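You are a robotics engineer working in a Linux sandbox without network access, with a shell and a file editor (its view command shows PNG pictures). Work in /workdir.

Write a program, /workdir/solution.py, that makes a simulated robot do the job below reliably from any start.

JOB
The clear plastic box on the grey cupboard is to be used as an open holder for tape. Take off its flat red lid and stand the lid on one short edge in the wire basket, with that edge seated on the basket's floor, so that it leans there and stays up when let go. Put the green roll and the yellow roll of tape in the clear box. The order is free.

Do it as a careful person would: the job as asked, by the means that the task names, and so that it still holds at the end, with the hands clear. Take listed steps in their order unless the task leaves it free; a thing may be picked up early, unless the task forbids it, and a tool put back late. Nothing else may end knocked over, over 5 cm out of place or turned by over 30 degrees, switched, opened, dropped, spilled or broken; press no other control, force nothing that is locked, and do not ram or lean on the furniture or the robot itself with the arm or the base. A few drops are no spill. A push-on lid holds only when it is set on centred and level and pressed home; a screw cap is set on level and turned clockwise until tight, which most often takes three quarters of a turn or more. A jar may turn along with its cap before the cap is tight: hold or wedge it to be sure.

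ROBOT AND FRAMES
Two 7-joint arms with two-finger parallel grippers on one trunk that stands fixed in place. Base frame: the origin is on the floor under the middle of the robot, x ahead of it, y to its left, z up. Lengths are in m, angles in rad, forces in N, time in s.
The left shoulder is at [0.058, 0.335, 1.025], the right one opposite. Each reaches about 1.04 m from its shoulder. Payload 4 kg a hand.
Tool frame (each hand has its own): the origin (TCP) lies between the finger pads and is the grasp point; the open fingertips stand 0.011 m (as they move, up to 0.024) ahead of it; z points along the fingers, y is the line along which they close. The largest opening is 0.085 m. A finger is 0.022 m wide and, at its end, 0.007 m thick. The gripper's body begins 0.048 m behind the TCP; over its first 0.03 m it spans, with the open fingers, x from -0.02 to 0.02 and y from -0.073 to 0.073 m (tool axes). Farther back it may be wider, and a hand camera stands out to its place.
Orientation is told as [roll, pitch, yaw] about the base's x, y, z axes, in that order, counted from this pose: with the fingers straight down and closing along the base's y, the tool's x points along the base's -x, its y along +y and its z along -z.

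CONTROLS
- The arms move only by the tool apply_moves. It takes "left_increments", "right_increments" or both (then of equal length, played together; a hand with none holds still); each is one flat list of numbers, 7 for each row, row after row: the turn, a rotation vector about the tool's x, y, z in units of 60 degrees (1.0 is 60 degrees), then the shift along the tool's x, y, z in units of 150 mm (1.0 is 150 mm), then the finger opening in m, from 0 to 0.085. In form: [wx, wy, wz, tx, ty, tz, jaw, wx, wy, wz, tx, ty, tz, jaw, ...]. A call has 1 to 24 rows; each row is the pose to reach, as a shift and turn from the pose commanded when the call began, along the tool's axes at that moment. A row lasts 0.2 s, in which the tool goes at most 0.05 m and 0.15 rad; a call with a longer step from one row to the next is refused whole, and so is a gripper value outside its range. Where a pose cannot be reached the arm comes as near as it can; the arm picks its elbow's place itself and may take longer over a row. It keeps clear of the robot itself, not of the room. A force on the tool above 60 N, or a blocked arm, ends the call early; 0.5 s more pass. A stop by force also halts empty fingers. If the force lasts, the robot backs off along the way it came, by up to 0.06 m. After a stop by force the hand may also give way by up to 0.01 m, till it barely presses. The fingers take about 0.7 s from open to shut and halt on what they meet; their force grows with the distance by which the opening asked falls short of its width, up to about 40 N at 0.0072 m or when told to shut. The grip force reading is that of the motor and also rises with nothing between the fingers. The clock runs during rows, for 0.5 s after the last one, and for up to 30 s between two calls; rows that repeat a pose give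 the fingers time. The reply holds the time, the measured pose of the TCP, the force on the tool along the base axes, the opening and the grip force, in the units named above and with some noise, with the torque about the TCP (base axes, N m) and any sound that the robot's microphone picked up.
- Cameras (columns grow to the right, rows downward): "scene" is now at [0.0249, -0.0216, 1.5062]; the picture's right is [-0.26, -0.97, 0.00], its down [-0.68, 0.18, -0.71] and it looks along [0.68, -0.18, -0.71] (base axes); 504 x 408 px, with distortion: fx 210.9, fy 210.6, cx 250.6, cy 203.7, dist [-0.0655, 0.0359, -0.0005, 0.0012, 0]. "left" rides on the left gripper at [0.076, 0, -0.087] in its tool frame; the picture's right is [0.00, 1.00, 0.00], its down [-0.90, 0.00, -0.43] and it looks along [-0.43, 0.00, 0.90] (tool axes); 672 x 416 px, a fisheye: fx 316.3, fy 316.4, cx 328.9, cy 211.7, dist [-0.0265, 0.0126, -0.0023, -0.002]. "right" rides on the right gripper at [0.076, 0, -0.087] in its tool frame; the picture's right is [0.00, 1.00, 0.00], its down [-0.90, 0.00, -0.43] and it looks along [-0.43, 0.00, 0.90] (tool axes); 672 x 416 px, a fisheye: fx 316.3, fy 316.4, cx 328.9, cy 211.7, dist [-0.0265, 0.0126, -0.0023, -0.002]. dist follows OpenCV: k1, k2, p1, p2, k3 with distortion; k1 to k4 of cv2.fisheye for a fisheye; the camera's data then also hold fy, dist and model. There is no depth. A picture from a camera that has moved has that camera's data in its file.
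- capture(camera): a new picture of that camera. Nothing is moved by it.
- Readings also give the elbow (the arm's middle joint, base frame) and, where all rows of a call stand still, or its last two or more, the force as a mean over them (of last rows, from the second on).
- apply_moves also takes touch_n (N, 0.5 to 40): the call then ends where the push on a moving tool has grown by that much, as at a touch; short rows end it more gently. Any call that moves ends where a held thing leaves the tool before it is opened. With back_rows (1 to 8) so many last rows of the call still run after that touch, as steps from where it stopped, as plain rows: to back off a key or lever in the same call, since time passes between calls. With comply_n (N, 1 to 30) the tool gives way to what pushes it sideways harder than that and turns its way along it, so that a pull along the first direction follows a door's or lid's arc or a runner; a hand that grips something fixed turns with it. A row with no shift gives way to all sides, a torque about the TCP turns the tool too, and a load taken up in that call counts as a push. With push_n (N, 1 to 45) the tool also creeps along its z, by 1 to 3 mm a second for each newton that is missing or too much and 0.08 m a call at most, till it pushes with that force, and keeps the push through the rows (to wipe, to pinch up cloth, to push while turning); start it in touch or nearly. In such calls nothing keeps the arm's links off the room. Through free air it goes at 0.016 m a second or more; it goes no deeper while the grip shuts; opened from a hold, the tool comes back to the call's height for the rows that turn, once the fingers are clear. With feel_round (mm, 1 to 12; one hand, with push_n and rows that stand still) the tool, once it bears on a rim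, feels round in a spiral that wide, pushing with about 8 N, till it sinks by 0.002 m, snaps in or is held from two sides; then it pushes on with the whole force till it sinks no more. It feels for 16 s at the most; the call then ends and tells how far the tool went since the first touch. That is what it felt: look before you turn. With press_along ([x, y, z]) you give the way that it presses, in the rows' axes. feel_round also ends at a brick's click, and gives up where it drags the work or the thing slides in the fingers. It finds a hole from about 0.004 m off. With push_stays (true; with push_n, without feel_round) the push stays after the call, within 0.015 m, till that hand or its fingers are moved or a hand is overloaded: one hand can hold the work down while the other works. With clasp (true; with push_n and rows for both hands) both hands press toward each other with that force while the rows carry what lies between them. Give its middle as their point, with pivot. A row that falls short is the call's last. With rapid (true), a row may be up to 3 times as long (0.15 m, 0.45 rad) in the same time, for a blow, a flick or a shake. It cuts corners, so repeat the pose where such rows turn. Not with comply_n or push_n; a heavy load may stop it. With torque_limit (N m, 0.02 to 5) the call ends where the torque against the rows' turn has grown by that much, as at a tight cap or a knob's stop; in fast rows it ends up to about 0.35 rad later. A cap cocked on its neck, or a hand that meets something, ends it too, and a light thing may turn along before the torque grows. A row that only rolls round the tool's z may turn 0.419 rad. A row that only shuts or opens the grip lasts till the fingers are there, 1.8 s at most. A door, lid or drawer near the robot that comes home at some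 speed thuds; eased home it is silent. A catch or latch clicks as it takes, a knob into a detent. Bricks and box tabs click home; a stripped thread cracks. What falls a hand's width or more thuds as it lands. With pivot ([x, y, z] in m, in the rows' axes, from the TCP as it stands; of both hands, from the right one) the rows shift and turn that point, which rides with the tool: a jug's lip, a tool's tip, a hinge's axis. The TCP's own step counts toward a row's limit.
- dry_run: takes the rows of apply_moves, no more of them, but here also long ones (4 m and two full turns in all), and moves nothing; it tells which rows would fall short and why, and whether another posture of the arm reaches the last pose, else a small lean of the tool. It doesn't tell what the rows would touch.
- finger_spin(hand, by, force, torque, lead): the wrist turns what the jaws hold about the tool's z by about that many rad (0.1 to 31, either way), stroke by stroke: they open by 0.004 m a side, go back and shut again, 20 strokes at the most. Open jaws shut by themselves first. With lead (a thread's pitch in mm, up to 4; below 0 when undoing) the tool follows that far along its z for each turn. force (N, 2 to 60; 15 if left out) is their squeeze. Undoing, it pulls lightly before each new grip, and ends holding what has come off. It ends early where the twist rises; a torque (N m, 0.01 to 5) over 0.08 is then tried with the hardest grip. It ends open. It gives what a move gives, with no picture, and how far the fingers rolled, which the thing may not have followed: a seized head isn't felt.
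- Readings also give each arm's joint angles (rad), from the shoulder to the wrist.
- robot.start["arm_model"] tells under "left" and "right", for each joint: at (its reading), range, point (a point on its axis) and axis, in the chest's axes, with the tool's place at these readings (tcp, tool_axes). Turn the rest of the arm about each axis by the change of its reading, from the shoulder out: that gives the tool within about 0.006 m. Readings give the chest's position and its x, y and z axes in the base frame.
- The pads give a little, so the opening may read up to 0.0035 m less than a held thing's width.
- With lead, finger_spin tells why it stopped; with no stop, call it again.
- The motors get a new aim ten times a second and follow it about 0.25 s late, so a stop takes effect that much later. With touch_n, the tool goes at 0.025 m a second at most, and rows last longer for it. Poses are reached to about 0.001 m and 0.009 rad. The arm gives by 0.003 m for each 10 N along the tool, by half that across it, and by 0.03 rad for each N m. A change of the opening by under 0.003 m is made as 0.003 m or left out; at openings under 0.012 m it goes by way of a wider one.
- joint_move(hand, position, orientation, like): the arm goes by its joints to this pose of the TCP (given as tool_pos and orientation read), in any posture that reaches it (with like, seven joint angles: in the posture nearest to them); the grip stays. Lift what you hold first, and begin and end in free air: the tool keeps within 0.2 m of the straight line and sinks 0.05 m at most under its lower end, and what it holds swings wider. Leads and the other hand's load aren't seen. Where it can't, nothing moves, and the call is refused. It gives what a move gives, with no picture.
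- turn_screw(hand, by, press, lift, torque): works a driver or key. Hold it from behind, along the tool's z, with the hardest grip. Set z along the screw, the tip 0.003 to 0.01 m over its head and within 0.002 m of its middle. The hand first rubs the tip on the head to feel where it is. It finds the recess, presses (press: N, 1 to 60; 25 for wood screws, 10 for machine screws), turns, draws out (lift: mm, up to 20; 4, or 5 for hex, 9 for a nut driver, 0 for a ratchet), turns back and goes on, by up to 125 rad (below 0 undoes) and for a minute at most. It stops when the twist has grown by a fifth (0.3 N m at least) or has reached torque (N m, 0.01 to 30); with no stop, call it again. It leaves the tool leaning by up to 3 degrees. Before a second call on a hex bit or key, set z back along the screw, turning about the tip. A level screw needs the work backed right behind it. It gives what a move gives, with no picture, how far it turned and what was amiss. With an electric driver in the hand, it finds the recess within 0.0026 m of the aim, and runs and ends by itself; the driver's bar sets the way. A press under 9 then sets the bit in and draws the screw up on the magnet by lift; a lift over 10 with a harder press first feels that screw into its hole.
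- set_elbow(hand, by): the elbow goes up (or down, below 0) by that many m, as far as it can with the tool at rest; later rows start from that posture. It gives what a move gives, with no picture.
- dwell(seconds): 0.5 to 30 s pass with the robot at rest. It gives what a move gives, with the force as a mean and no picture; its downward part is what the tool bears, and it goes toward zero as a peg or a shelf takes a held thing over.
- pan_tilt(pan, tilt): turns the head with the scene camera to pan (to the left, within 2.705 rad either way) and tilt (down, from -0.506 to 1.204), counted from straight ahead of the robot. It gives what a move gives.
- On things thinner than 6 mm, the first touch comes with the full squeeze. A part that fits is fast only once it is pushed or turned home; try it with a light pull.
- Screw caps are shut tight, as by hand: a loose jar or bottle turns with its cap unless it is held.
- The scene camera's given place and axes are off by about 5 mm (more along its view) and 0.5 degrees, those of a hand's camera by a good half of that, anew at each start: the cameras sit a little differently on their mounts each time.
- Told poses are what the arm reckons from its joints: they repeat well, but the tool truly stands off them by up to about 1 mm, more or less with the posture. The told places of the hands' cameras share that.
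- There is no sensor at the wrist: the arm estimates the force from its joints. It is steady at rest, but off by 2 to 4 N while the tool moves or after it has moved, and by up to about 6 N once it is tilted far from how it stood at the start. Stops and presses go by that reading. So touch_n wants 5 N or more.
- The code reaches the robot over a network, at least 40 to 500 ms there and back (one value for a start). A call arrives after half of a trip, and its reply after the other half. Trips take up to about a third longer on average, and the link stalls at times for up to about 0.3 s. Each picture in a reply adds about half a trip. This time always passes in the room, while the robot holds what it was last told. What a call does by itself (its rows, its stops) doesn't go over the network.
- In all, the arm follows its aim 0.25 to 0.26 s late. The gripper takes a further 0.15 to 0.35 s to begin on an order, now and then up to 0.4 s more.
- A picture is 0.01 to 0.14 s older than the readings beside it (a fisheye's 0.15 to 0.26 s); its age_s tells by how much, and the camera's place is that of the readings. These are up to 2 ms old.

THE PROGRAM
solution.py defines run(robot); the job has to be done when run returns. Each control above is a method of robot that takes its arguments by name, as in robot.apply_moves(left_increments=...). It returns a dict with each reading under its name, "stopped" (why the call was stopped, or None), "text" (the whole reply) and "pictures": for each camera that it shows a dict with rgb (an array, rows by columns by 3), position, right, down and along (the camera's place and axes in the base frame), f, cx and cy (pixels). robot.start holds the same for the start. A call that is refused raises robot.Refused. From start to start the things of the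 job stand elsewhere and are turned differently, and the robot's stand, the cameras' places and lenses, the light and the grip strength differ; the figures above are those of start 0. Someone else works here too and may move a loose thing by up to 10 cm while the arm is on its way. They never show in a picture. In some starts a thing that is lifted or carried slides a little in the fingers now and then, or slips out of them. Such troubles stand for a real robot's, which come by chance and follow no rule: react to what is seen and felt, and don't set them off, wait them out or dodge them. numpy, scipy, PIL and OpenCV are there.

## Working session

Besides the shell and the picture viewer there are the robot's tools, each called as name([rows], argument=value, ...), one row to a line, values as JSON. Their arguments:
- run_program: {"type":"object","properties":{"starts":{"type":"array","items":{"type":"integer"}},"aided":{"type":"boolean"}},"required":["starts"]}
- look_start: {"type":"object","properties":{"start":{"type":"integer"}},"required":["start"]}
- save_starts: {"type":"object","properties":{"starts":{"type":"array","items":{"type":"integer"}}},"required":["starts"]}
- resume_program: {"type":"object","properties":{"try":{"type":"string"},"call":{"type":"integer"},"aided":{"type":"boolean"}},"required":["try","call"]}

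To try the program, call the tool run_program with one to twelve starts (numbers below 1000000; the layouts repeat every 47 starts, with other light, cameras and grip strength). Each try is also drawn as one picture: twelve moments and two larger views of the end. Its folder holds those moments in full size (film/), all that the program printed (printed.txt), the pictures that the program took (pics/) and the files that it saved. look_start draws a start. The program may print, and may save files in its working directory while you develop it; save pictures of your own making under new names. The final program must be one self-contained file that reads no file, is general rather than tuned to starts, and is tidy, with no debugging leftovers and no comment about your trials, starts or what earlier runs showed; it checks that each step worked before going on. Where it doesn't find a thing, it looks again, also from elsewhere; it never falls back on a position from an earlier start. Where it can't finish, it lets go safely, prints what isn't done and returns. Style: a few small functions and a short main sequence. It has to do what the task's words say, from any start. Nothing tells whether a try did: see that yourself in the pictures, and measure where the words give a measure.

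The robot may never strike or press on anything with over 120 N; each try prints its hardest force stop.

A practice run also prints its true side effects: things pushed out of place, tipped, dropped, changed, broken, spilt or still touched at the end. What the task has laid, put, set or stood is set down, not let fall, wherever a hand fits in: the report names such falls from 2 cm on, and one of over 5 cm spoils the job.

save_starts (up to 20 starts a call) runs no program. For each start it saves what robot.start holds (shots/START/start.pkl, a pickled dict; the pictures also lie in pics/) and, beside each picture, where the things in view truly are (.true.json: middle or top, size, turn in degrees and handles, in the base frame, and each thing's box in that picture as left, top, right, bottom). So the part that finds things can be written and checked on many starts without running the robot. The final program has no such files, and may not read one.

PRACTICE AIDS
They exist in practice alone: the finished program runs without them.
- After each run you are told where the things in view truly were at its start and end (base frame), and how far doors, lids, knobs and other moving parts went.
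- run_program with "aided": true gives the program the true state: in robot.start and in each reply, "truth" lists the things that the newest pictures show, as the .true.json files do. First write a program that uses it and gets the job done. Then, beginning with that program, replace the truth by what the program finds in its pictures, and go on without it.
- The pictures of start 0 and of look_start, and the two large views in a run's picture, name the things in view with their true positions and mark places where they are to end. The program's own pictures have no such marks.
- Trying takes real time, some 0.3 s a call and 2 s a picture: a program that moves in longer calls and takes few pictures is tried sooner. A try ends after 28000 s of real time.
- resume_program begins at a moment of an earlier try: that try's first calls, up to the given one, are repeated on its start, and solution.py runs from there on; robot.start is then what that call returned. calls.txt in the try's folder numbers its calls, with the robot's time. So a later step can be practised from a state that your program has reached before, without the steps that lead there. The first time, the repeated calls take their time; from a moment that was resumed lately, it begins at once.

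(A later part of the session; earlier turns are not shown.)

```bash
cd /workdir && wc -l src/*.py && cat dev/build.sh && cat src/a_base.py src/c_arm.py src/d_robot.py
```

```text
  104 src/a_base.py
  224 src/b_vision.py
  161 src/c_arm.py
  197 src/d_robot.py
  182 src/e_look.py
  122 src/f_rolls.py
  454 src/g_lid.py
   90 src/h_main.py
 1534 total
#!/bin/bash
cd /workdir
if [ "$1" = final ]; then cat src/*.py | grep -v '#D$' > solution.py; else cat src/*.py dev/wrap.py "$@" > solution.py; fi
python -m py_compile solution.py && wc -l solution.py
"""Takes the lid off the clear box, stands it in the wire basket and puts both rolls of tape in the box.

The robot looks over the cupboard with both hand cameras, does one part of the job that is still open, and looks again.
The scene maps the name of each thing to its pose as last seen; "room" is the cupboard's frame.
Poses are 4x4 matrices in the base frame; lengths are in m and angles in degrees unless named otherwise.
"""
from contextlib import contextmanager, suppress
from functools import partial
from itertools import product

import cv2
import numpy as np
from numpy.linalg import inv, norm
from scipy.ndimage import gaussian_filter, map_coordinates, uniform_filter, uniform_filter1d
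from scipy.optimize import least_squares, minimize
from scipy.spatial import ConvexHull, QhullError
from scipy.spatial.transform import Rotation

TOP = 0.80  # height of the cupboard's top
HANDS = ("left", "right")
OTHER = {"left": "right", "right": "left"}
ROLLS = ("green", "yellow")
OPEN = 0.085
NO_BALLS = np.zeros((0, 4))


class Failed(Exception):
    """A step did not work."""


def require(condition, trouble):
    if not condition:
        raise Failed(trouble)


def cheapest(plans, lack):
    """The plan with the least cost, without that cost, which is its first item."""
    best = min(plans, key=lambda plan: plan[0], default=None)
    require(best is not None, lack)
    return best[1:]


# ---------------------------------------------------------------- poses

def pose(place=(0, 0, 0), axes=np.eye(3)):
    matrix = np.eye(4)
    matrix[:3, :3], matrix[:3, 3] = axes, place
    return matrix


def shift(x=0.0, y=0.0, z=0.0):
    return pose((x, y, z))


def turn(axes, *angles):
    """Successive turns about the named axes of the moving frame."""
    return pose(axes=Rotation.from_euler(axes.upper(), angles if axes[1:] else angles[0], degrees=True).as_matrix())


def nudge(step):
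    """Six numbers, a shift and a rotation vector in rad, as a pose."""
    return pose(step[:3], Rotation.from_rotvec(step[3:]).as_matrix())


def difference(start, end):
    """The six numbers that lead from one pose to another, in the axes of the first."""
    step = inv(start) @ end
    return np.concatenate([step[..., :3, 3], Rotation.from_matrix(step[..., :3, :3]).as_rotvec()], axis=-1)


def near(first, second, distance, angle=180):
    step = difference(first, second)
    return norm(step[:3]) <= distance and np.degrees(norm(step[3:])) <= angle


def apply(matrix, points):
    return np.asarray(points) @ matrix[:3, :3].T + matrix[:3, 3]


def inside(block, points, margin=0.0):
    low, high = np.array(block)
    return ((points > low - margin) & (points < high + margin)).all(axis=-1)


def heading(vector):
    return np.degrees(np.arctan2(vector[1], vector[0]))


def flat(place, yaw=0.0):
    """A level pose on the cupboard's top."""
    return shift(place[0], place[1], TOP) @ turn("z", yaw)


def aim(yaw, pitch, roll=0.0):
    """Tool axes with the fingers along that heading, pitched down, and the camera on top for no roll."""
    return turn("zyz", yaw, 90 + pitch, 180 + roll)


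HALF_TURN = turn("z", 180)
HALVES = (np.eye(4), HALF_TURN)
FLIP = turn("x", 180)
BACK = shift(z=-0.06)


# ---------------------------------------------------------------- what the arms reach and what they would touch

SHOULDER = {"left": np.array([0.06, 0.33, 1.025]), "right": np.array([0.06, -0.33, 1.025])}
SENSE = {"left": np.array([-1, 1, 1, 1, 1, 1, 1]), "right": np.array([1, 1, -1, 1, -1, 1, -1])}
LIMITS = np.array([3.054, 2.199, 3.054, 2.53, 3.054, 2.042, 3.054])
LINKS = (0.4208, 0.3143, 0.3095)
REACH = 0.727
CAMERA = shift(0.076, 0, -0.087) @ turn("yz", -25.57, 90)

# Upright blocks in each thing's frame: middle x and y, half sizes, bottom, top, corner radius, wall thickness.
# What must not be brushed is drawn larger than it is.
BLOCKS = {"room": [(0.1425, 0.0175, 0.4875, 0.2225, -0.8, -0.005, 0, 1),  # cupboard
                   (0, -0.72, 2, 0.5, -0.8, 2, 0, 1),  # wall
                   (0.445, 0.01, 0.185, 0.105, 0, 0.15, 0, 1),  # cleaner
                   (0.255, -0.2, 0.03, 0.025, 0, 0.21, 0, 1),  # its plug
                   (0.275, -0.14, 0.025, 0.06, 0, 0.07, 0, 1)],  # its cord
          "box": [(0, 0, 0.081, 0.045, 0.05, 0.061, 0.028, 0.008), (0, 0, 0.076, 0.04, 0, 0.05, 0.024, 0.003)],
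          "lid": [(0, 0, 0.091, 0.055, -0.023, 0.006, 0.036, 1), (0, 0, 0.091, 0.031, -0.034, 0, 0, 1)],
          "basket": [(0, 0, 0.062, 0.039, 0, 0.033, 0, 1), (0, 0, 0.003, 0.038, 0, 0.061, 0, 1)],
          "green": [(0, 0, 0.031, 0.031, 0, 0.019, 0.031, 1)],
          "yellow": [(0, 0, 0.031, 0.031, 0, 0.019, 0.031, 1)]}


def joint_pair(swing, bend):
    return Rotation.from_euler("ZY", np.column_stack([swing, bend])).as_matrix()


def forward(hand, joints):
    """The tool's poses at these sets of joint angles."""
    q, tools = (joints * SENSE[hand]).T, np.array([pose(SHOULDER[hand])] * len(joints))
    for swing, bend, length in zip([*q[:6:2], q[6] + np.pi], [*q[1::2], 0 * q[6]], [*LINKS, 0]):
        tools[:, :3, :3] = tools[:, :3, :3] @ joint_pair(swing, bend)
        tools = tools @ shift(z=length)
    return tools


def to_wrist(hand, tools):
    return tools[..., :3, 3] - LINKS[2] * tools[..., :3, 2] - SHOULDER[hand]


def inverse(hand, tools, swivel=0.2, flip=1):
    """Joint angles for these poses, with the elbow swung outward by swivel (rad) and the wrist bent either way."""
    def angles(axes, vectors, sign=1):
        x, y, z = np.einsum("nij,ni->jn", axes, vectors)
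        return np.arctan2(sign * y, sign * x), sign * np.arctan2(np.hypot(x, y), z)

    axes, reach, q = np.array([np.eye(3)] * len(tools)), to_wrist(hand, tools), []
    span = norm(reach, axis=1, keepdims=True)
    along = (LINKS[0] ** 2 - LINKS[1] ** 2 + span ** 2) / (2 * span)
    outward = joint_pair(*angles(axes, reach)) @ [-np.cos(swivel), -SENSE[hand][0] * np.sin(swivel), 0]
    elbow = along * reach / span + np.sqrt(np.maximum(LINKS[0] ** 2 - along ** 2, 1e-4)) * outward
    for link, sign in ((elbow, 1), (reach - elbow, 1), (tools[:, :3, 2], flip)):
        q += angles(axes, link, sign)
        axes = axes @ joint_pair(*q[-2:])
    return np.column_stack([*q, angles(axes, -tools[:, :3, 0])[0]]) * SENSE[hand]


def reaches(hand, tools):
    bends = np.abs(inverse(hand, tools)[:, 1::2])
    return (norm(to_wrist(hand, tools), axis=1) < REACH) & (bends < LIMITS[1::2] - 0.1).all(axis=1)


def strain(hand, tools):
    """A cost that grows as poses stretch the arm or bend its joints far."""
    bends = np.abs(inverse(hand, tools)[:, 1::2]) - LIMITS[1::2]
    return 10 * np.maximum(norm(to_wrist(hand, tools), axis=1) - 0.68, 0) + 2 * np.maximum(bends + 0.6, 0).sum(axis=1)


def path(poses, step=0.045, angle=0.14):
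    """Poses along straight lines through the given ones, no farther apart than a row may go."""
    found = []
    for start, end in zip(poses, poses[1:]):
        way = difference(start, end)
        count = int(max(norm(way[:3]) / step, norm(way[3:]) / min(angle, 12 * step))) + 1
        found += [start @ nudge(way * (i + 1) / count) for i in range(count)]
    return np.array(found)


def posture(hand, poses, now):
    """Joint angles for the first pose that leave the joints the most room on the way through the others."""
    tools, rated = path([poses[0], *poses]), []
    for swivel, flip in product((0.2, 0.55, -0.15, 0.9), (1, -1)):
        q = np.unwrap(inverse(hand, tools, swivel, flip), axis=0)
        spare = min((LIMITS - np.abs(q)).min(), 0.45)
        rated.append((0.3 * abs(swivel - 0.2) + 0.04 * np.abs(q[0] - now).max() - spare, q[0]))
    return min(rated, key=lambda pair: pair[0])[1]


def tip(jaw):
    """How far the fingertips stand ahead of the TCP at that opening."""
    return np.sqrt(0.0575 ** 2 - (jaw / 2 - 0.0056) ** 2) - 0.033


def hand_balls(jaw):
    """The hand as balls (x, y, z, radius) in the tool's frame."""
    half, end = jaw / 2, tip(jaw)
    finger = [(0.0075, half + 0.0035, end - 0.0035, 0.0035), (0.005, half + 0.0065, end - 0.02, 0.0065),
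              (0.003, half + 0.011, end - 0.036, 0.011), (0.006, half + 0.018, end - 0.05, 0.014),
              (0.004, half / 2 + 0.036, end - 0.07, 0.014), (0.002, 0.051 + jaw / 10, -0.066 - jaw / 5, 0.012)]
    body = [(0, 0, z, 0.04) for z in (-0.1, -0.13)] + [(0, 0, z, 0.047) for z in (-0.18, -0.22, -0.26, -0.31)]
    body += [(0.08, 0, -0.102, 0.024), (0.058, 0.025, -0.17, 0.027), (0.058, -0.025, -0.17, 0.027),
             (-0.044, 0, -0.115, 0.017)]
    return np.vstack([np.array(finger) * [x, y, 1, 1] for x in (-1, 1) for y in (-1, 1)] + [body])


def placed(balls, where):
    return np.c_[apply(where, balls[:, :3]), balls[:, 3]]


def beyond(*gaps):
    """Signed distance to a block from the signed distances to its faces."""
    return norm(np.maximum(gaps, 0), axis=0) + np.minimum(np.max(gaps, axis=0), 0)


def clearance(tools, balls, scene, *ignored):
    """For each pose, the least distance between balls that ride with it and the things of the scene."""
    least = np.ones(len(tools))
    for name in scene.keys() - ignored:
        x, y, z = (inv(scene[name]) @ tools @ np.c_[balls[:, :3], np.ones(len(balls))].T).transpose(1, 0, 2)[:3]
        for mid_x, mid_y, half_x, half_y, low, high, radius, wall in BLOCKS[name]:
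            side = beyond(np.abs(x - mid_x) - half_x + radius, np.abs(y - mid_y) - half_y + radius) - radius
            gap = beyond(np.maximum(side, -side - wall), np.maximum(low - z, z - high))
            least = np.minimum(least, (gap - balls[:, 3]).min(axis=1))
    return least


def apart(first, second):
    """The least distance between two sets of balls."""
    return (norm(first[:, None, :3] - second[:, :3], axis=-1) - first[:, 3:] - second[:, 3]).min()


def arm_balls(hand, postures, load=NO_BALLS):
    """The arm, the open hand and its load as balls, at all these sets of joint angles."""
    tools, q, balls = forward(hand, postures), (postures * SENSE[hand]).T, np.vstack([hand_balls(OPEN), load])
    elbows = LINKS[0] * joint_pair(*q[:2])[..., 2]
    limbs = SHOULDER[hand] + np.vstack([*np.linspace(0, elbows, 7), *np.linspace(elbows, to_wrist(hand, tools), 7)])
    return np.vstack([*(placed(balls, tool) for tool in tools), np.c_[limbs, np.full(len(limbs), 0.05)]])


def parked(hand, work):
    """A posture high up and back from the place of the work."""
    bearing = heading(work - SHOULDER[hand]) + (35 if hand == "left" else -18)
    return np.array([np.radians(bearing), -0.2, 0, 1.7, 0, 1.35, 0]) * SENSE[hand]


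def routes(start, end):
    """Chains of postures in short steps from one to another: the straight one first, then ever wider detours."""
    for detour in sorted(product((0, 0.3, -0.3), (0, -0.2, -0.45), [0], (0, 0.3, -0.3), [0], [0], [0]), key=norm):
        count = max(int(np.abs(end - start)[:6].max()) + 1, 3 * any(detour))
        share = np.linspace(0, 1, count + 1)[:, None]
        yield start + share * (end - start) + np.sin(np.pi * share) * detour


def lifted(hand, tool, height, balls=hand_balls(OPEN)):
    """The pose raised until the balls are over that height, and drawn back into the arm's reach."""
    tool = shift(z=max(0, height - (apply(tool, balls[:, :3])[:, 2] - balls[:, 3]).min())) @ tool
    reach = to_wrist(hand, tool)
    allowed = np.sqrt(REACH ** 2 - reach[2] ** 2) - 0.001
    return shift(*reach[:2] * min(0, allowed / norm(reach[:2]) - 1)) @ tool


# ---------------------------------------------------------------- the robot

OVER_ALL = TOP + 0.23


class Arms:
    """The robot's controls in terms of poses, with the latest readings."""

    def __init__(self, robot):
        self.robot, self.readings, self.furniture, self.load = robot, robot.start, {}, dict.fromkeys(HANDS, NO_BALLS)
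        self.jaw, self.ordered = dict.fromkeys(HANDS, OPEN), {hand: self.tool(hand) for hand in HANDS}
        self.mount = {hand: mount_error(Picture(robot.start["pictures"][hand]), self.tool(hand)) for hand in HANDS}

    def call(self, control, **arguments):
        try:
            self.readings = getattr(self.robot, control)(**arguments)
        except self.robot.Refused as refusal:
            raise Failed(f"{control} was refused: {refusal}") from None
        if self.readings["stopped"]:
            self.ordered = {hand: self.tool(hand) for hand in HANDS}

    def tool(self, hand):
        axes = Rotation.from_euler("xyz", self.readings[f"{hand}_orientation"]).as_matrix() * [-1, 1, -1]
        return pose(self.readings[f"{hand}_tool_pos"], axes)

    def joints(self, hand):
        return np.array(self.readings[f"{hand}_joint angles"])

    def width(self, hand):
        return self.readings[f"{hand}_grip_width"]

    def force(self, hand):
        return np.array(self.readings[f"{hand}_wrist_force"])

    def balls(self, hand):
        return arm_balls(hand, self.joints(hand)[None], self.load[hand])

    def hold(self, hand, balls, where):
        """Notes that a hand holds a thing of that shape, which is now at that pose."""
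        self.load[hand] = placed(balls, inv(self.tool(hand)) @ where)

    def picture(self, camera, *screens):
        self.call("dwell", seconds=0.5)
        hands = [placed(hand_balls(self.width(hand)), self.tool(hand)) for hand in HANDS]
        picture = Picture(self.robot.capture(camera=camera)["pictures"][camera], np.vstack([*hands, *screens]))
        picture.pose = picture.pose @ self.mount.get(camera, np.eye(4))
        return picture

    def both_pictures(self, *screens):
        return [self.picture(hand, *screens) for hand in HANDS]

    def rows(self, hand, poses):
        steps = [difference(self.ordered[hand], target) for target in poses]
        rows = [[*step[3:] / np.radians(60), *step[:3] / 0.15, self.jaw[hand]] for step in steps]
        return {f"{hand}_increments": np.ravel(rows).tolist()}

    def grip(self, hand, *openings):
        """Drives the fingers to each opening in turn and tells where they halted."""
        self.load[hand] = NO_BALLS
        for self.jaw[hand] in openings:
            self.call("apply_moves", **self.rows(hand, [self.ordered[hand]] * 2))
        return self.width(hand)

    def last_order(self, hand, poses):
        """The pose that the arm keeps aiming at after a call that was to lead it along these poses."""
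        if "on the row's line" in self.readings["text"]:
            line = path(poses, 0.0005)
            return line[norm(difference(self.tool(hand), line) * [1, 1, 1, 0.05, 0.05, 0.05], axis=1).argmin()]
        return self.tool(hand) if self.readings["stopped"] or "out of reach" in self.readings["text"] else poses[-1]

    def can_go(self, hand, target):
        """Whether the arm can follow the straight line to a pose."""
        return "in reach" in self.robot.dry_run(**self.rows(hand, path([self.ordered[hand], target], 0.2, 0.3)))["text"]

    def feel(self, hand, *targets, step=0.025, **limits):
        """Goes through the poses on straight lines and tells whether something stopped the hand."""
        poses = path([self.ordered[hand], *targets], step)
        room = clearance(np.array([self.ordered[hand], *poses]), hand_balls(self.width(hand)), self.furniture)
        require(limits or room.min() > min(room[0], 0) - 0.002, f"the {hand} hand would run into the furniture")
        for part in np.array_split(poses, -(-len(poses) // 22)):
            start = self.ordered[hand]
            self.call("apply_moves", **self.rows(hand, part), **limits)
            self.ordered[hand] = self.last_order(hand, [start, *part])
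            if self.readings["stopped"] or not near(self.ordered[hand], part[-1], 0.004, 2):
                return True
        return False

    def move(self, hand, *targets, **options):
        if self.feel(hand, *targets, **options) or not near(self.tool(hand), targets[-1], 0.008, 4):
            raise Failed(f"the {hand} hand did not get there: {self.readings['stopped'] or 'out of reach'}")

    def move_both(self, step):
        """Shifts both hands together."""
        ways = {hand: path([pose(), step], 0.008) @ self.ordered[hand] for hand in HANDS}
        self.call("apply_moves", **self.rows("left", ways["left"]), **self.rows("right", ways["right"]))
        self.ordered = {hand: self.last_order(hand, ways[hand]) for hand in HANDS}
        require(not self.readings["stopped"], "the hands were stopped")

    def route(self, hand, scene, end):
        """Postures that lead to a last one, clear of all things and of the other arm."""
        def room(postures):
            balls = arm_balls(hand, postures, self.load[hand])
            return min(clearance(pose()[None], balls, scene)[0], apart(balls, other) / 2, 0.035)

        other, rated = self.balls(OTHER[hand]), []
        at_start, at_end = room(self.joints(hand)[None]), room(end[None])
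        for chain in routes(self.joints(hand), end) if at_end > 0.005 else ():
            free = room(np.vstack(np.linspace(chain[:-1], chain[1:], 10)))
            if free > min(at_start, at_end) - 0.003:
                return chain[1:]
            if free > 0.005:
                rated.append((-free, chain[1:]))
        return cheapest(rated, f"the {hand} arm finds no free way")[0]

    def swing(self, hand, scene, target, like):
        """Moves an arm by its joints to a pose in that posture; on a straight line where the robot refuses that."""
        chain = self.route(hand, scene, like)
        for joints, tool in zip(chain, [*forward(hand, chain)[:-1], target]):
            angles = Rotation.from_matrix(tool[:3, :3] * [-1, 1, -1]).as_euler("xyz").tolist()
            try:
                self.call("joint_move", hand=hand, position=tool[:3, 3].tolist(), orientation=angles,
                          like=joints.tolist())
            except Failed:
                self.move(hand, tool)
            self.ordered[hand] = tool if near(tool, self.tool(hand), 0.003, 1) else self.tool(hand)
            require(not self.readings["stopped"], f"the {hand} arm was stopped")

    def aloft(self, hand, tool):
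        """The pose raised, with the hand's load, over all things and drawn clear of the wall."""
        balls = np.vstack([hand_balls(OPEN), self.load[hand]])
        high = lifted(hand, tool, OVER_ALL, balls)
        for room in self.furniture.values():
            high = shift(*room[:2, 1] * max(0, 0.03 - clearance(high[None], balls, self.furniture)[0])) @ high
        return high

    def rise(self, hand):
        high = self.aloft(hand, self.tool(hand))
        if not near(high, self.tool(hand), 0.005):
            self.move(hand, high)

    def travel(self, hand, scene, target, *later, jaw=OPEN):
        """Takes an empty hand over all things to a pose, in a posture that also suits the later poses."""
        high = self.aloft(hand, target)
        self.rise(hand)
        self.swing(hand, scene, high, posture(hand, [high, target, *later], self.joints(hand)))
        if jaw != self.jaw[hand]:
            self.grip(hand, jaw)
        self.move(hand, target)

    def carry(self, hand, scene, target, *later):
        """Takes a held thing to a pose by the lowest free way."""
        balls = np.vstack([hand_balls(0.02), self.load[hand]])
        for height in np.arange(TOP + 0.03, OVER_ALL + 0.01, 0.02):
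            way = [lifted(hand, tool, height, balls) for tool in (self.tool(hand), target)]
            if clearance(path(way, 0.02), balls, scene).min() > 0.015:
                break
        self.move(hand, way[0])
        if clearance(path(way, 0.02), balls, self.furniture).min() < 0.002 or not self.can_go(hand, way[1]):
            high = self.aloft(hand, way[1])
            self.rise(hand)
            self.swing(hand, scene, high, posture(hand, [high, target, *later], self.joints(hand)))
        self.move(hand, way[1], target)
        self.raise_elbow(hand)

    def raise_elbow(self, hand):
        """Brings the elbow up again if it has swung aside on a long straight way."""
        sunk = LINKS[0] * (np.cos(inverse(hand, self.tool(hand)[None])[0, 1]) - np.cos(self.joints(hand)[1]))
        if sunk > 0.03:
            self.call("set_elbow", hand=hand, by=float(sunk) + 0.05)
            note("EV", "elbow%.0f" % (1e3 * sunk))  #D

    def rest(self, hand, scene, work=None):
        joints = parked(hand, scene["room"][:3, 3] if work is None else work)
        if np.abs(joints - self.joints(hand)).max() > 0.3:
            self.rise(hand)
            self.swing(hand, scene, forward(hand, joints[None])[0], joints)

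    def draw_back(self, hand):
        """Opens the fingers a little and draws them clear of what lies between them."""
        if self.jaw[hand] < OPEN:
            self.grip(hand, min(max(self.width(hand), 0.015) + 0.015, OPEN))
        if self.tool(hand)[2, 3] < OVER_ALL:
            self.feel(hand, self.tool(hand) @ BACK, step=0.005, touch_n=15)

    def let_go(self, hand, scene):
        """Frees a hand and parks its arm, as far as it can."""
        self.draw_back(hand)
        with suppress(Failed):
            self.rest(hand, scene)
        self.grip(hand, OPEN)

    def set_down(self, hand):
        """Lowers what a hand holds until it rests."""
        if self.jaw[hand] == 0 and self.width(hand) > 0.002:
            self.feel(hand, shift(z=TOP - self.tool(hand)[2, 3]) @ self.tool(hand), step=0.005, touch_n=7)
```

```bash
cd /workdir && cat src/f_rolls.py src/h_main.py
```

```text
# ---------------------------------------------------------------- the rolls

ROLL_BALLS = np.array([[0.0215 * np.cos(a), 0.0215 * np.sin(a), 0.0095, 0.0095] for a in np.arange(8) * np.pi / 4])
HOVER = shift(z=0.08)


def hover(hand, tool):
    return lifted(hand, HOVER @ tool, 0)


def roll_grips():
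    """Grips on a roll, by its wall or across it: the tool's pose, the opening before, the width and a cost."""
    for tilt in range(0, 65, 8):
        lean = np.radians(tilt)
        height = 0.003 + 0.011 * np.sin(lean)
        ahead = (0.011 / np.cos(lean) - 0.011 * np.cos(lean) + (0.019 - height) * np.tan(lean)) / 2
        kinds = [(ahead, side * 0.0213, 0.038, 0.019) for side in (1, -1) if tilt < 35] + [(0.004, 0, OPEN, 0.062)]
        for x, y, opening, width in kinds:
            yield shift(x, y, height) @ aim(0, 90 - tilt) @ shift(z=-tip(width)), opening, width, 2 * lean ** 2


def room_for(hand, tools, jaw, scene, *ignored):
    """The clearance of poses that are approached from above; -1 for those out of reach."""
    room = np.full(len(tools), -1.0)
    bearing = heading(tools[:, :3, 3].mean(axis=0) - SHOULDER[hand])
    able = (norm(to_wrist(hand, tools), axis=1) < REACH) & (tools[:, :3, 0] @ turn("z", bearing)[:3, 0] > -0.3)
    if able.any():
        able[able] = reaches(hand, tools[able]) & reaches(hand, shift(z=0.06) @ tools[able])
        room[able] = np.minimum(*(clearance(shift(z=z) @ tools[able], hand_balls(jaw), scene, *ignored)
                                  for z in (0, 0.05)))
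    return room


def roll_plans(scene, colour, goals, costs):
    """Ways to take a roll to one of the goals: cost, hand, grip, opening, width and the two tool poses."""
    goals, costs = (goals[:, None] @ SPINS).reshape(-1, 4, 4), np.repeat(costs, len(SPINS))
    for hand, (grip, opening, width, cost) in product(HANDS, roll_grips()):
        picks, places = scene[colour] @ SPINS @ grip, goals @ grip
        at_pick = np.minimum(room_for(hand, picks, opening, scene, colour), 0.007)
        if at_pick.max() > 0.002 and len(places):
            at_place = np.minimum(room_for(hand, places, width + 0.01, scene, colour), 0.006)
            pick = (200 * at_pick - norm(to_wrist(hand, picks), axis=1)).argmax()
            total = np.where(at_place > 0, cost + costs - 200 * (at_place + at_pick[pick]), np.inf)
            if at_place.max() > 0:
                yield total.min(), hand, grip, opening, width, picks[pick], places[total.argmin()]


def plans_to_store(scene, colour):
    """Plans that set a roll, level or leaning, on the box's floor, far end first, or else on the other roll."""
    leans = [turn("xy", across, along) for across, along in product(range(-16, 17, 8), range(-24, 25, 6))]
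    for floor in (0.004, 0.023):
        goals = np.array([scene["box"] @ shift(x, 0, floor + 0.031 * norm(lean[:2, 2])) @ lean
                          for x in (0.036, -0.036) for lean in leans])
        goals = goals[clearance(goals, ROLL_BALLS, scene, colour, "box", "lid") > -0.003]
        costs = 30 * (goals[:, 2, 3] - TOP) - 10 * apply(inv(scene["box"]), goals[:, :3, 3])[:, 0]
        plans = list(roll_plans(scene, colour, goals, costs))
        if plans or not any(is_stored(scene, other) for other in ROLLS):
            break
    return plans


def plans_to_set_aside(scene, colour):
    """Plans that put a roll on a free place of the cupboard where it is out of the way and easy to reach."""
    goals = np.array([scene["room"] @ shift(x, y) for x in np.arange(-0.29, -0.03, 0.04) for y in (-0.14, 0.14, 0.18)])
    goals = goals[[not blocks_hold({**scene, colour: goal}, colour, 0.02) for goal in goals]]
    free = clearance(goals, ROLL_BALLS, scene, "room")
    costs = norm(goals[:, :3, 3] - scene[colour][:3, 3], axis=1) - 10 * np.minimum(free, 0.08)
    return roll_plans(scene, colour, goals[free > 0.02], costs[free > 0.02])


def pick_roll(arms, scene, colour, hand, opening, width, pick):
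    """From above the roll: looks at it once more, goes down and grips it."""
    roll = follow([arms.picture(hand)], colour, ROLL, scene[colour], LEVEL)
    require(roll is not None and near(roll, scene[colour], 0.01), f"the {colour} roll is no longer there")
    pick = shift(*roll[:3, 3] - scene[colour][:3, 3]) @ pick
    arms.grip(hand, opening)
    arms.move(hand, shift(z=0.05) @ pick, pick, step=0.005, touch_n=10)
    require(abs(arms.grip(hand, 0) - width) < 0.006, f"the fingers missed the {colour} roll")
    arms.hold(hand, ROLL_BALLS, scene.pop(colour))


def sight_box(arms, scene, hand):
    """The open box as the hand over it sees it, or else the other hand; None if neither does."""
    box = best_fit([fit_rim([arms.picture(hand)], scene["box"])], 0.3)
    if box is None or not near(box, scene["box"], 0.012, 6):
        look_at(arms, scene, OTHER[hand], scene["box"][:3, 3], 0.35)
        box = best_fit([fit_rim([arms.picture(OTHER[hand])], scene["box"])], 0.3)
        arms.rest(OTHER[hand], scene)
    return box


def lower_roll(arms, hand, place):
    """Tells whether the held roll comes down to about that place."""
    arms.feel(hand, shift(z=0.06) @ place, place, step=0.005, touch_n=8)
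    return near(arms.tool(hand), place, 0.022)


def move_roll(arms, scene, colour, plans):
    """Carries out the cheapest plan. If the box has moved or the roll does not go in, it goes back to where it lay."""
    hand, grip, opening, width, pick, place = cheapest(plans, f"the {colour} roll is out of reach")
    note("roll plan", colour, hand, width, pick[2, 2], place[2, 2], (inv(scene["box"]) @ place @ inv(grip))[:3, 2:].T.ravel())  #D
    into_box = is_stored({**scene, colour: place @ inv(grip)}, colour)
    arms.rest(OTHER[hand], scene)
    arms.travel(hand, scene, hover(hand, pick), pick, HOVER @ pick, HOVER @ place, place)
    pick_roll(arms, scene, colour, hand, opening, width, pick)
    arms.carry(hand, scene, hover(hand, place), place)
    box = sight_box(arms, scene, hand) if into_box else scene["box"]
    require(abs(arms.width(hand) - width) < 0.006, f"the {colour} roll slipped")
    unmoved = box is not None and near(box, scene["box"], 0.015, 8)
    note("EV", unmoved and "b%.0f" % (1e3 * norm(difference(box, scene["box"])[:3])))  #D
    if not (unmoved and lower_roll(arms, hand, box @ inv(scene["box"]) @ place)):
        note("EV putback")  #D
        arms.carry(hand, scene, hover(hand, pick), pick)
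        lower_roll(arms, hand, pick)
    arms.grip(hand, width + 0.003, width + 0.012)
    place = arms.tool(hand)
    scene[colour] = place @ inv(grip)
    arms.move(hand, shift(z=0.06) @ place, hover(hand, place), step=0.01)
    arms.rest(hand, scene)
    arms.grip(hand, OPEN)


# ---------------------------------------------------------------- the job

def undone(scene):
    """The parts of the job that the scene does not show as done."""
    rolls = [f"the {colour} roll is not in the box" for colour in ROLLS if not is_stored(scene, colour)]
    return rolls if is_standing(scene) else ["the lid is not standing in the basket", *rolls]


def set_aside(arms, scene, homes, colour):
    if any(plans_to_set_aside(scene, colour)):
        move_roll(arms, scene, colour, plans_to_set_aside(scene, colour))
    else:
        make_way(arms, scene, homes, lambda moved: plans_to_set_aside(moved, colour))


def open_box(arms, scene, homes):
    """Takes the lid to the basket, or does one thing that has to come before that."""
    for colour in ROLLS:
        if blocks_hold(scene, colour):
            return set_aside(arms, scene, homes, colour)
    for plans in (plans_to_open, plans_to_stand):
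        if not any(plans(scene)):
            return make_way(arms, scene, homes, plans)
    box = place_for_box(scene, homes["box"])
    way = cheapest(plans_to_stand(scene), "the basket is out of reach")[-1]
    for colour in ROLLS:
        if not plans_to_store({**scene, "box": box, "lid": scene["basket"] @ way[-1]}, colour):
            return set_aside(arms, scene, homes, colour)
    return place_lid(arms, scene, *take_off_lid(arms, scene, box))


def recover_lid(arms, scene, homes):
    """Takes a fallen lid to the basket, or first moves what keeps the hands from that."""
    scene["lid"] = on_table(scene["lid"])
    for colour in ROLLS:
        if not any(plans_to_pick(scene)) and any(plans_to_pick(scene, colour)):
            return set_aside(arms, scene, homes, colour)
    if not any(plans_to_stand(scene)):
        return make_way(arms, scene, homes, plans_to_stand)
    return place_lid(arms, scene, *pick_lid(arms, scene))


def store_roll(arms, scene, homes):
    """Puts a roll in the box, or first brings one into reach."""
    outside = [colour for colour in ROLLS if not is_stored(scene, colour)]
    for colour in outside:
        plans = plans_to_store(scene, colour)
        if plans:
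            return move_roll(arms, scene, colour, plans)
    return set_aside(arms, scene, homes, outside[0])


def next_step(arms, scene, homes):
    if is_standing(scene):
        store_roll(arms, scene, homes)
    elif is_closed(scene):
        open_box(arms, scene, homes)
    else:
        recover_lid(arms, scene, homes)


def free_hands(arms, scene):
    """Sets down whatever the hands hold and takes them clear."""
    for hand in HANDS if scene else ():
        with suppress(Failed):
            arms.set_down(hand)
            arms.let_go(hand, scene)


def run(robot):
    arms, scene, homes, troubles = Arms(robot), {}, {}, []
    for _ in range(20):
        try:
            scene = scene or {"room": find_room(arms)}
            survey(arms, scene)
            homes = homes or dict(scene)
            if undone(scene):
                next_step(arms, scene, homes)
            elif any(plans_to_put_back(scene, homes["box"])):
                shove(arms, scene, plans_to_put_back(scene, homes["box"]))
            else:
                break
        except (Failed, robot.Refused, QhullError, ValueError) as trouble:
            print("Trouble:", trouble)
            note("TROUBLE", trouble, "" if isinstance(trouble, Failed) else traceback.format_exc())  #D
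            troubles.append(str(trouble))
            free_hands(arms, scene)
            if troubles.count(str(trouble)) > 2:
                break
    print("Not done: " + "; ".join(undone(scene)) if undone(scene) else "The job is done.")
```

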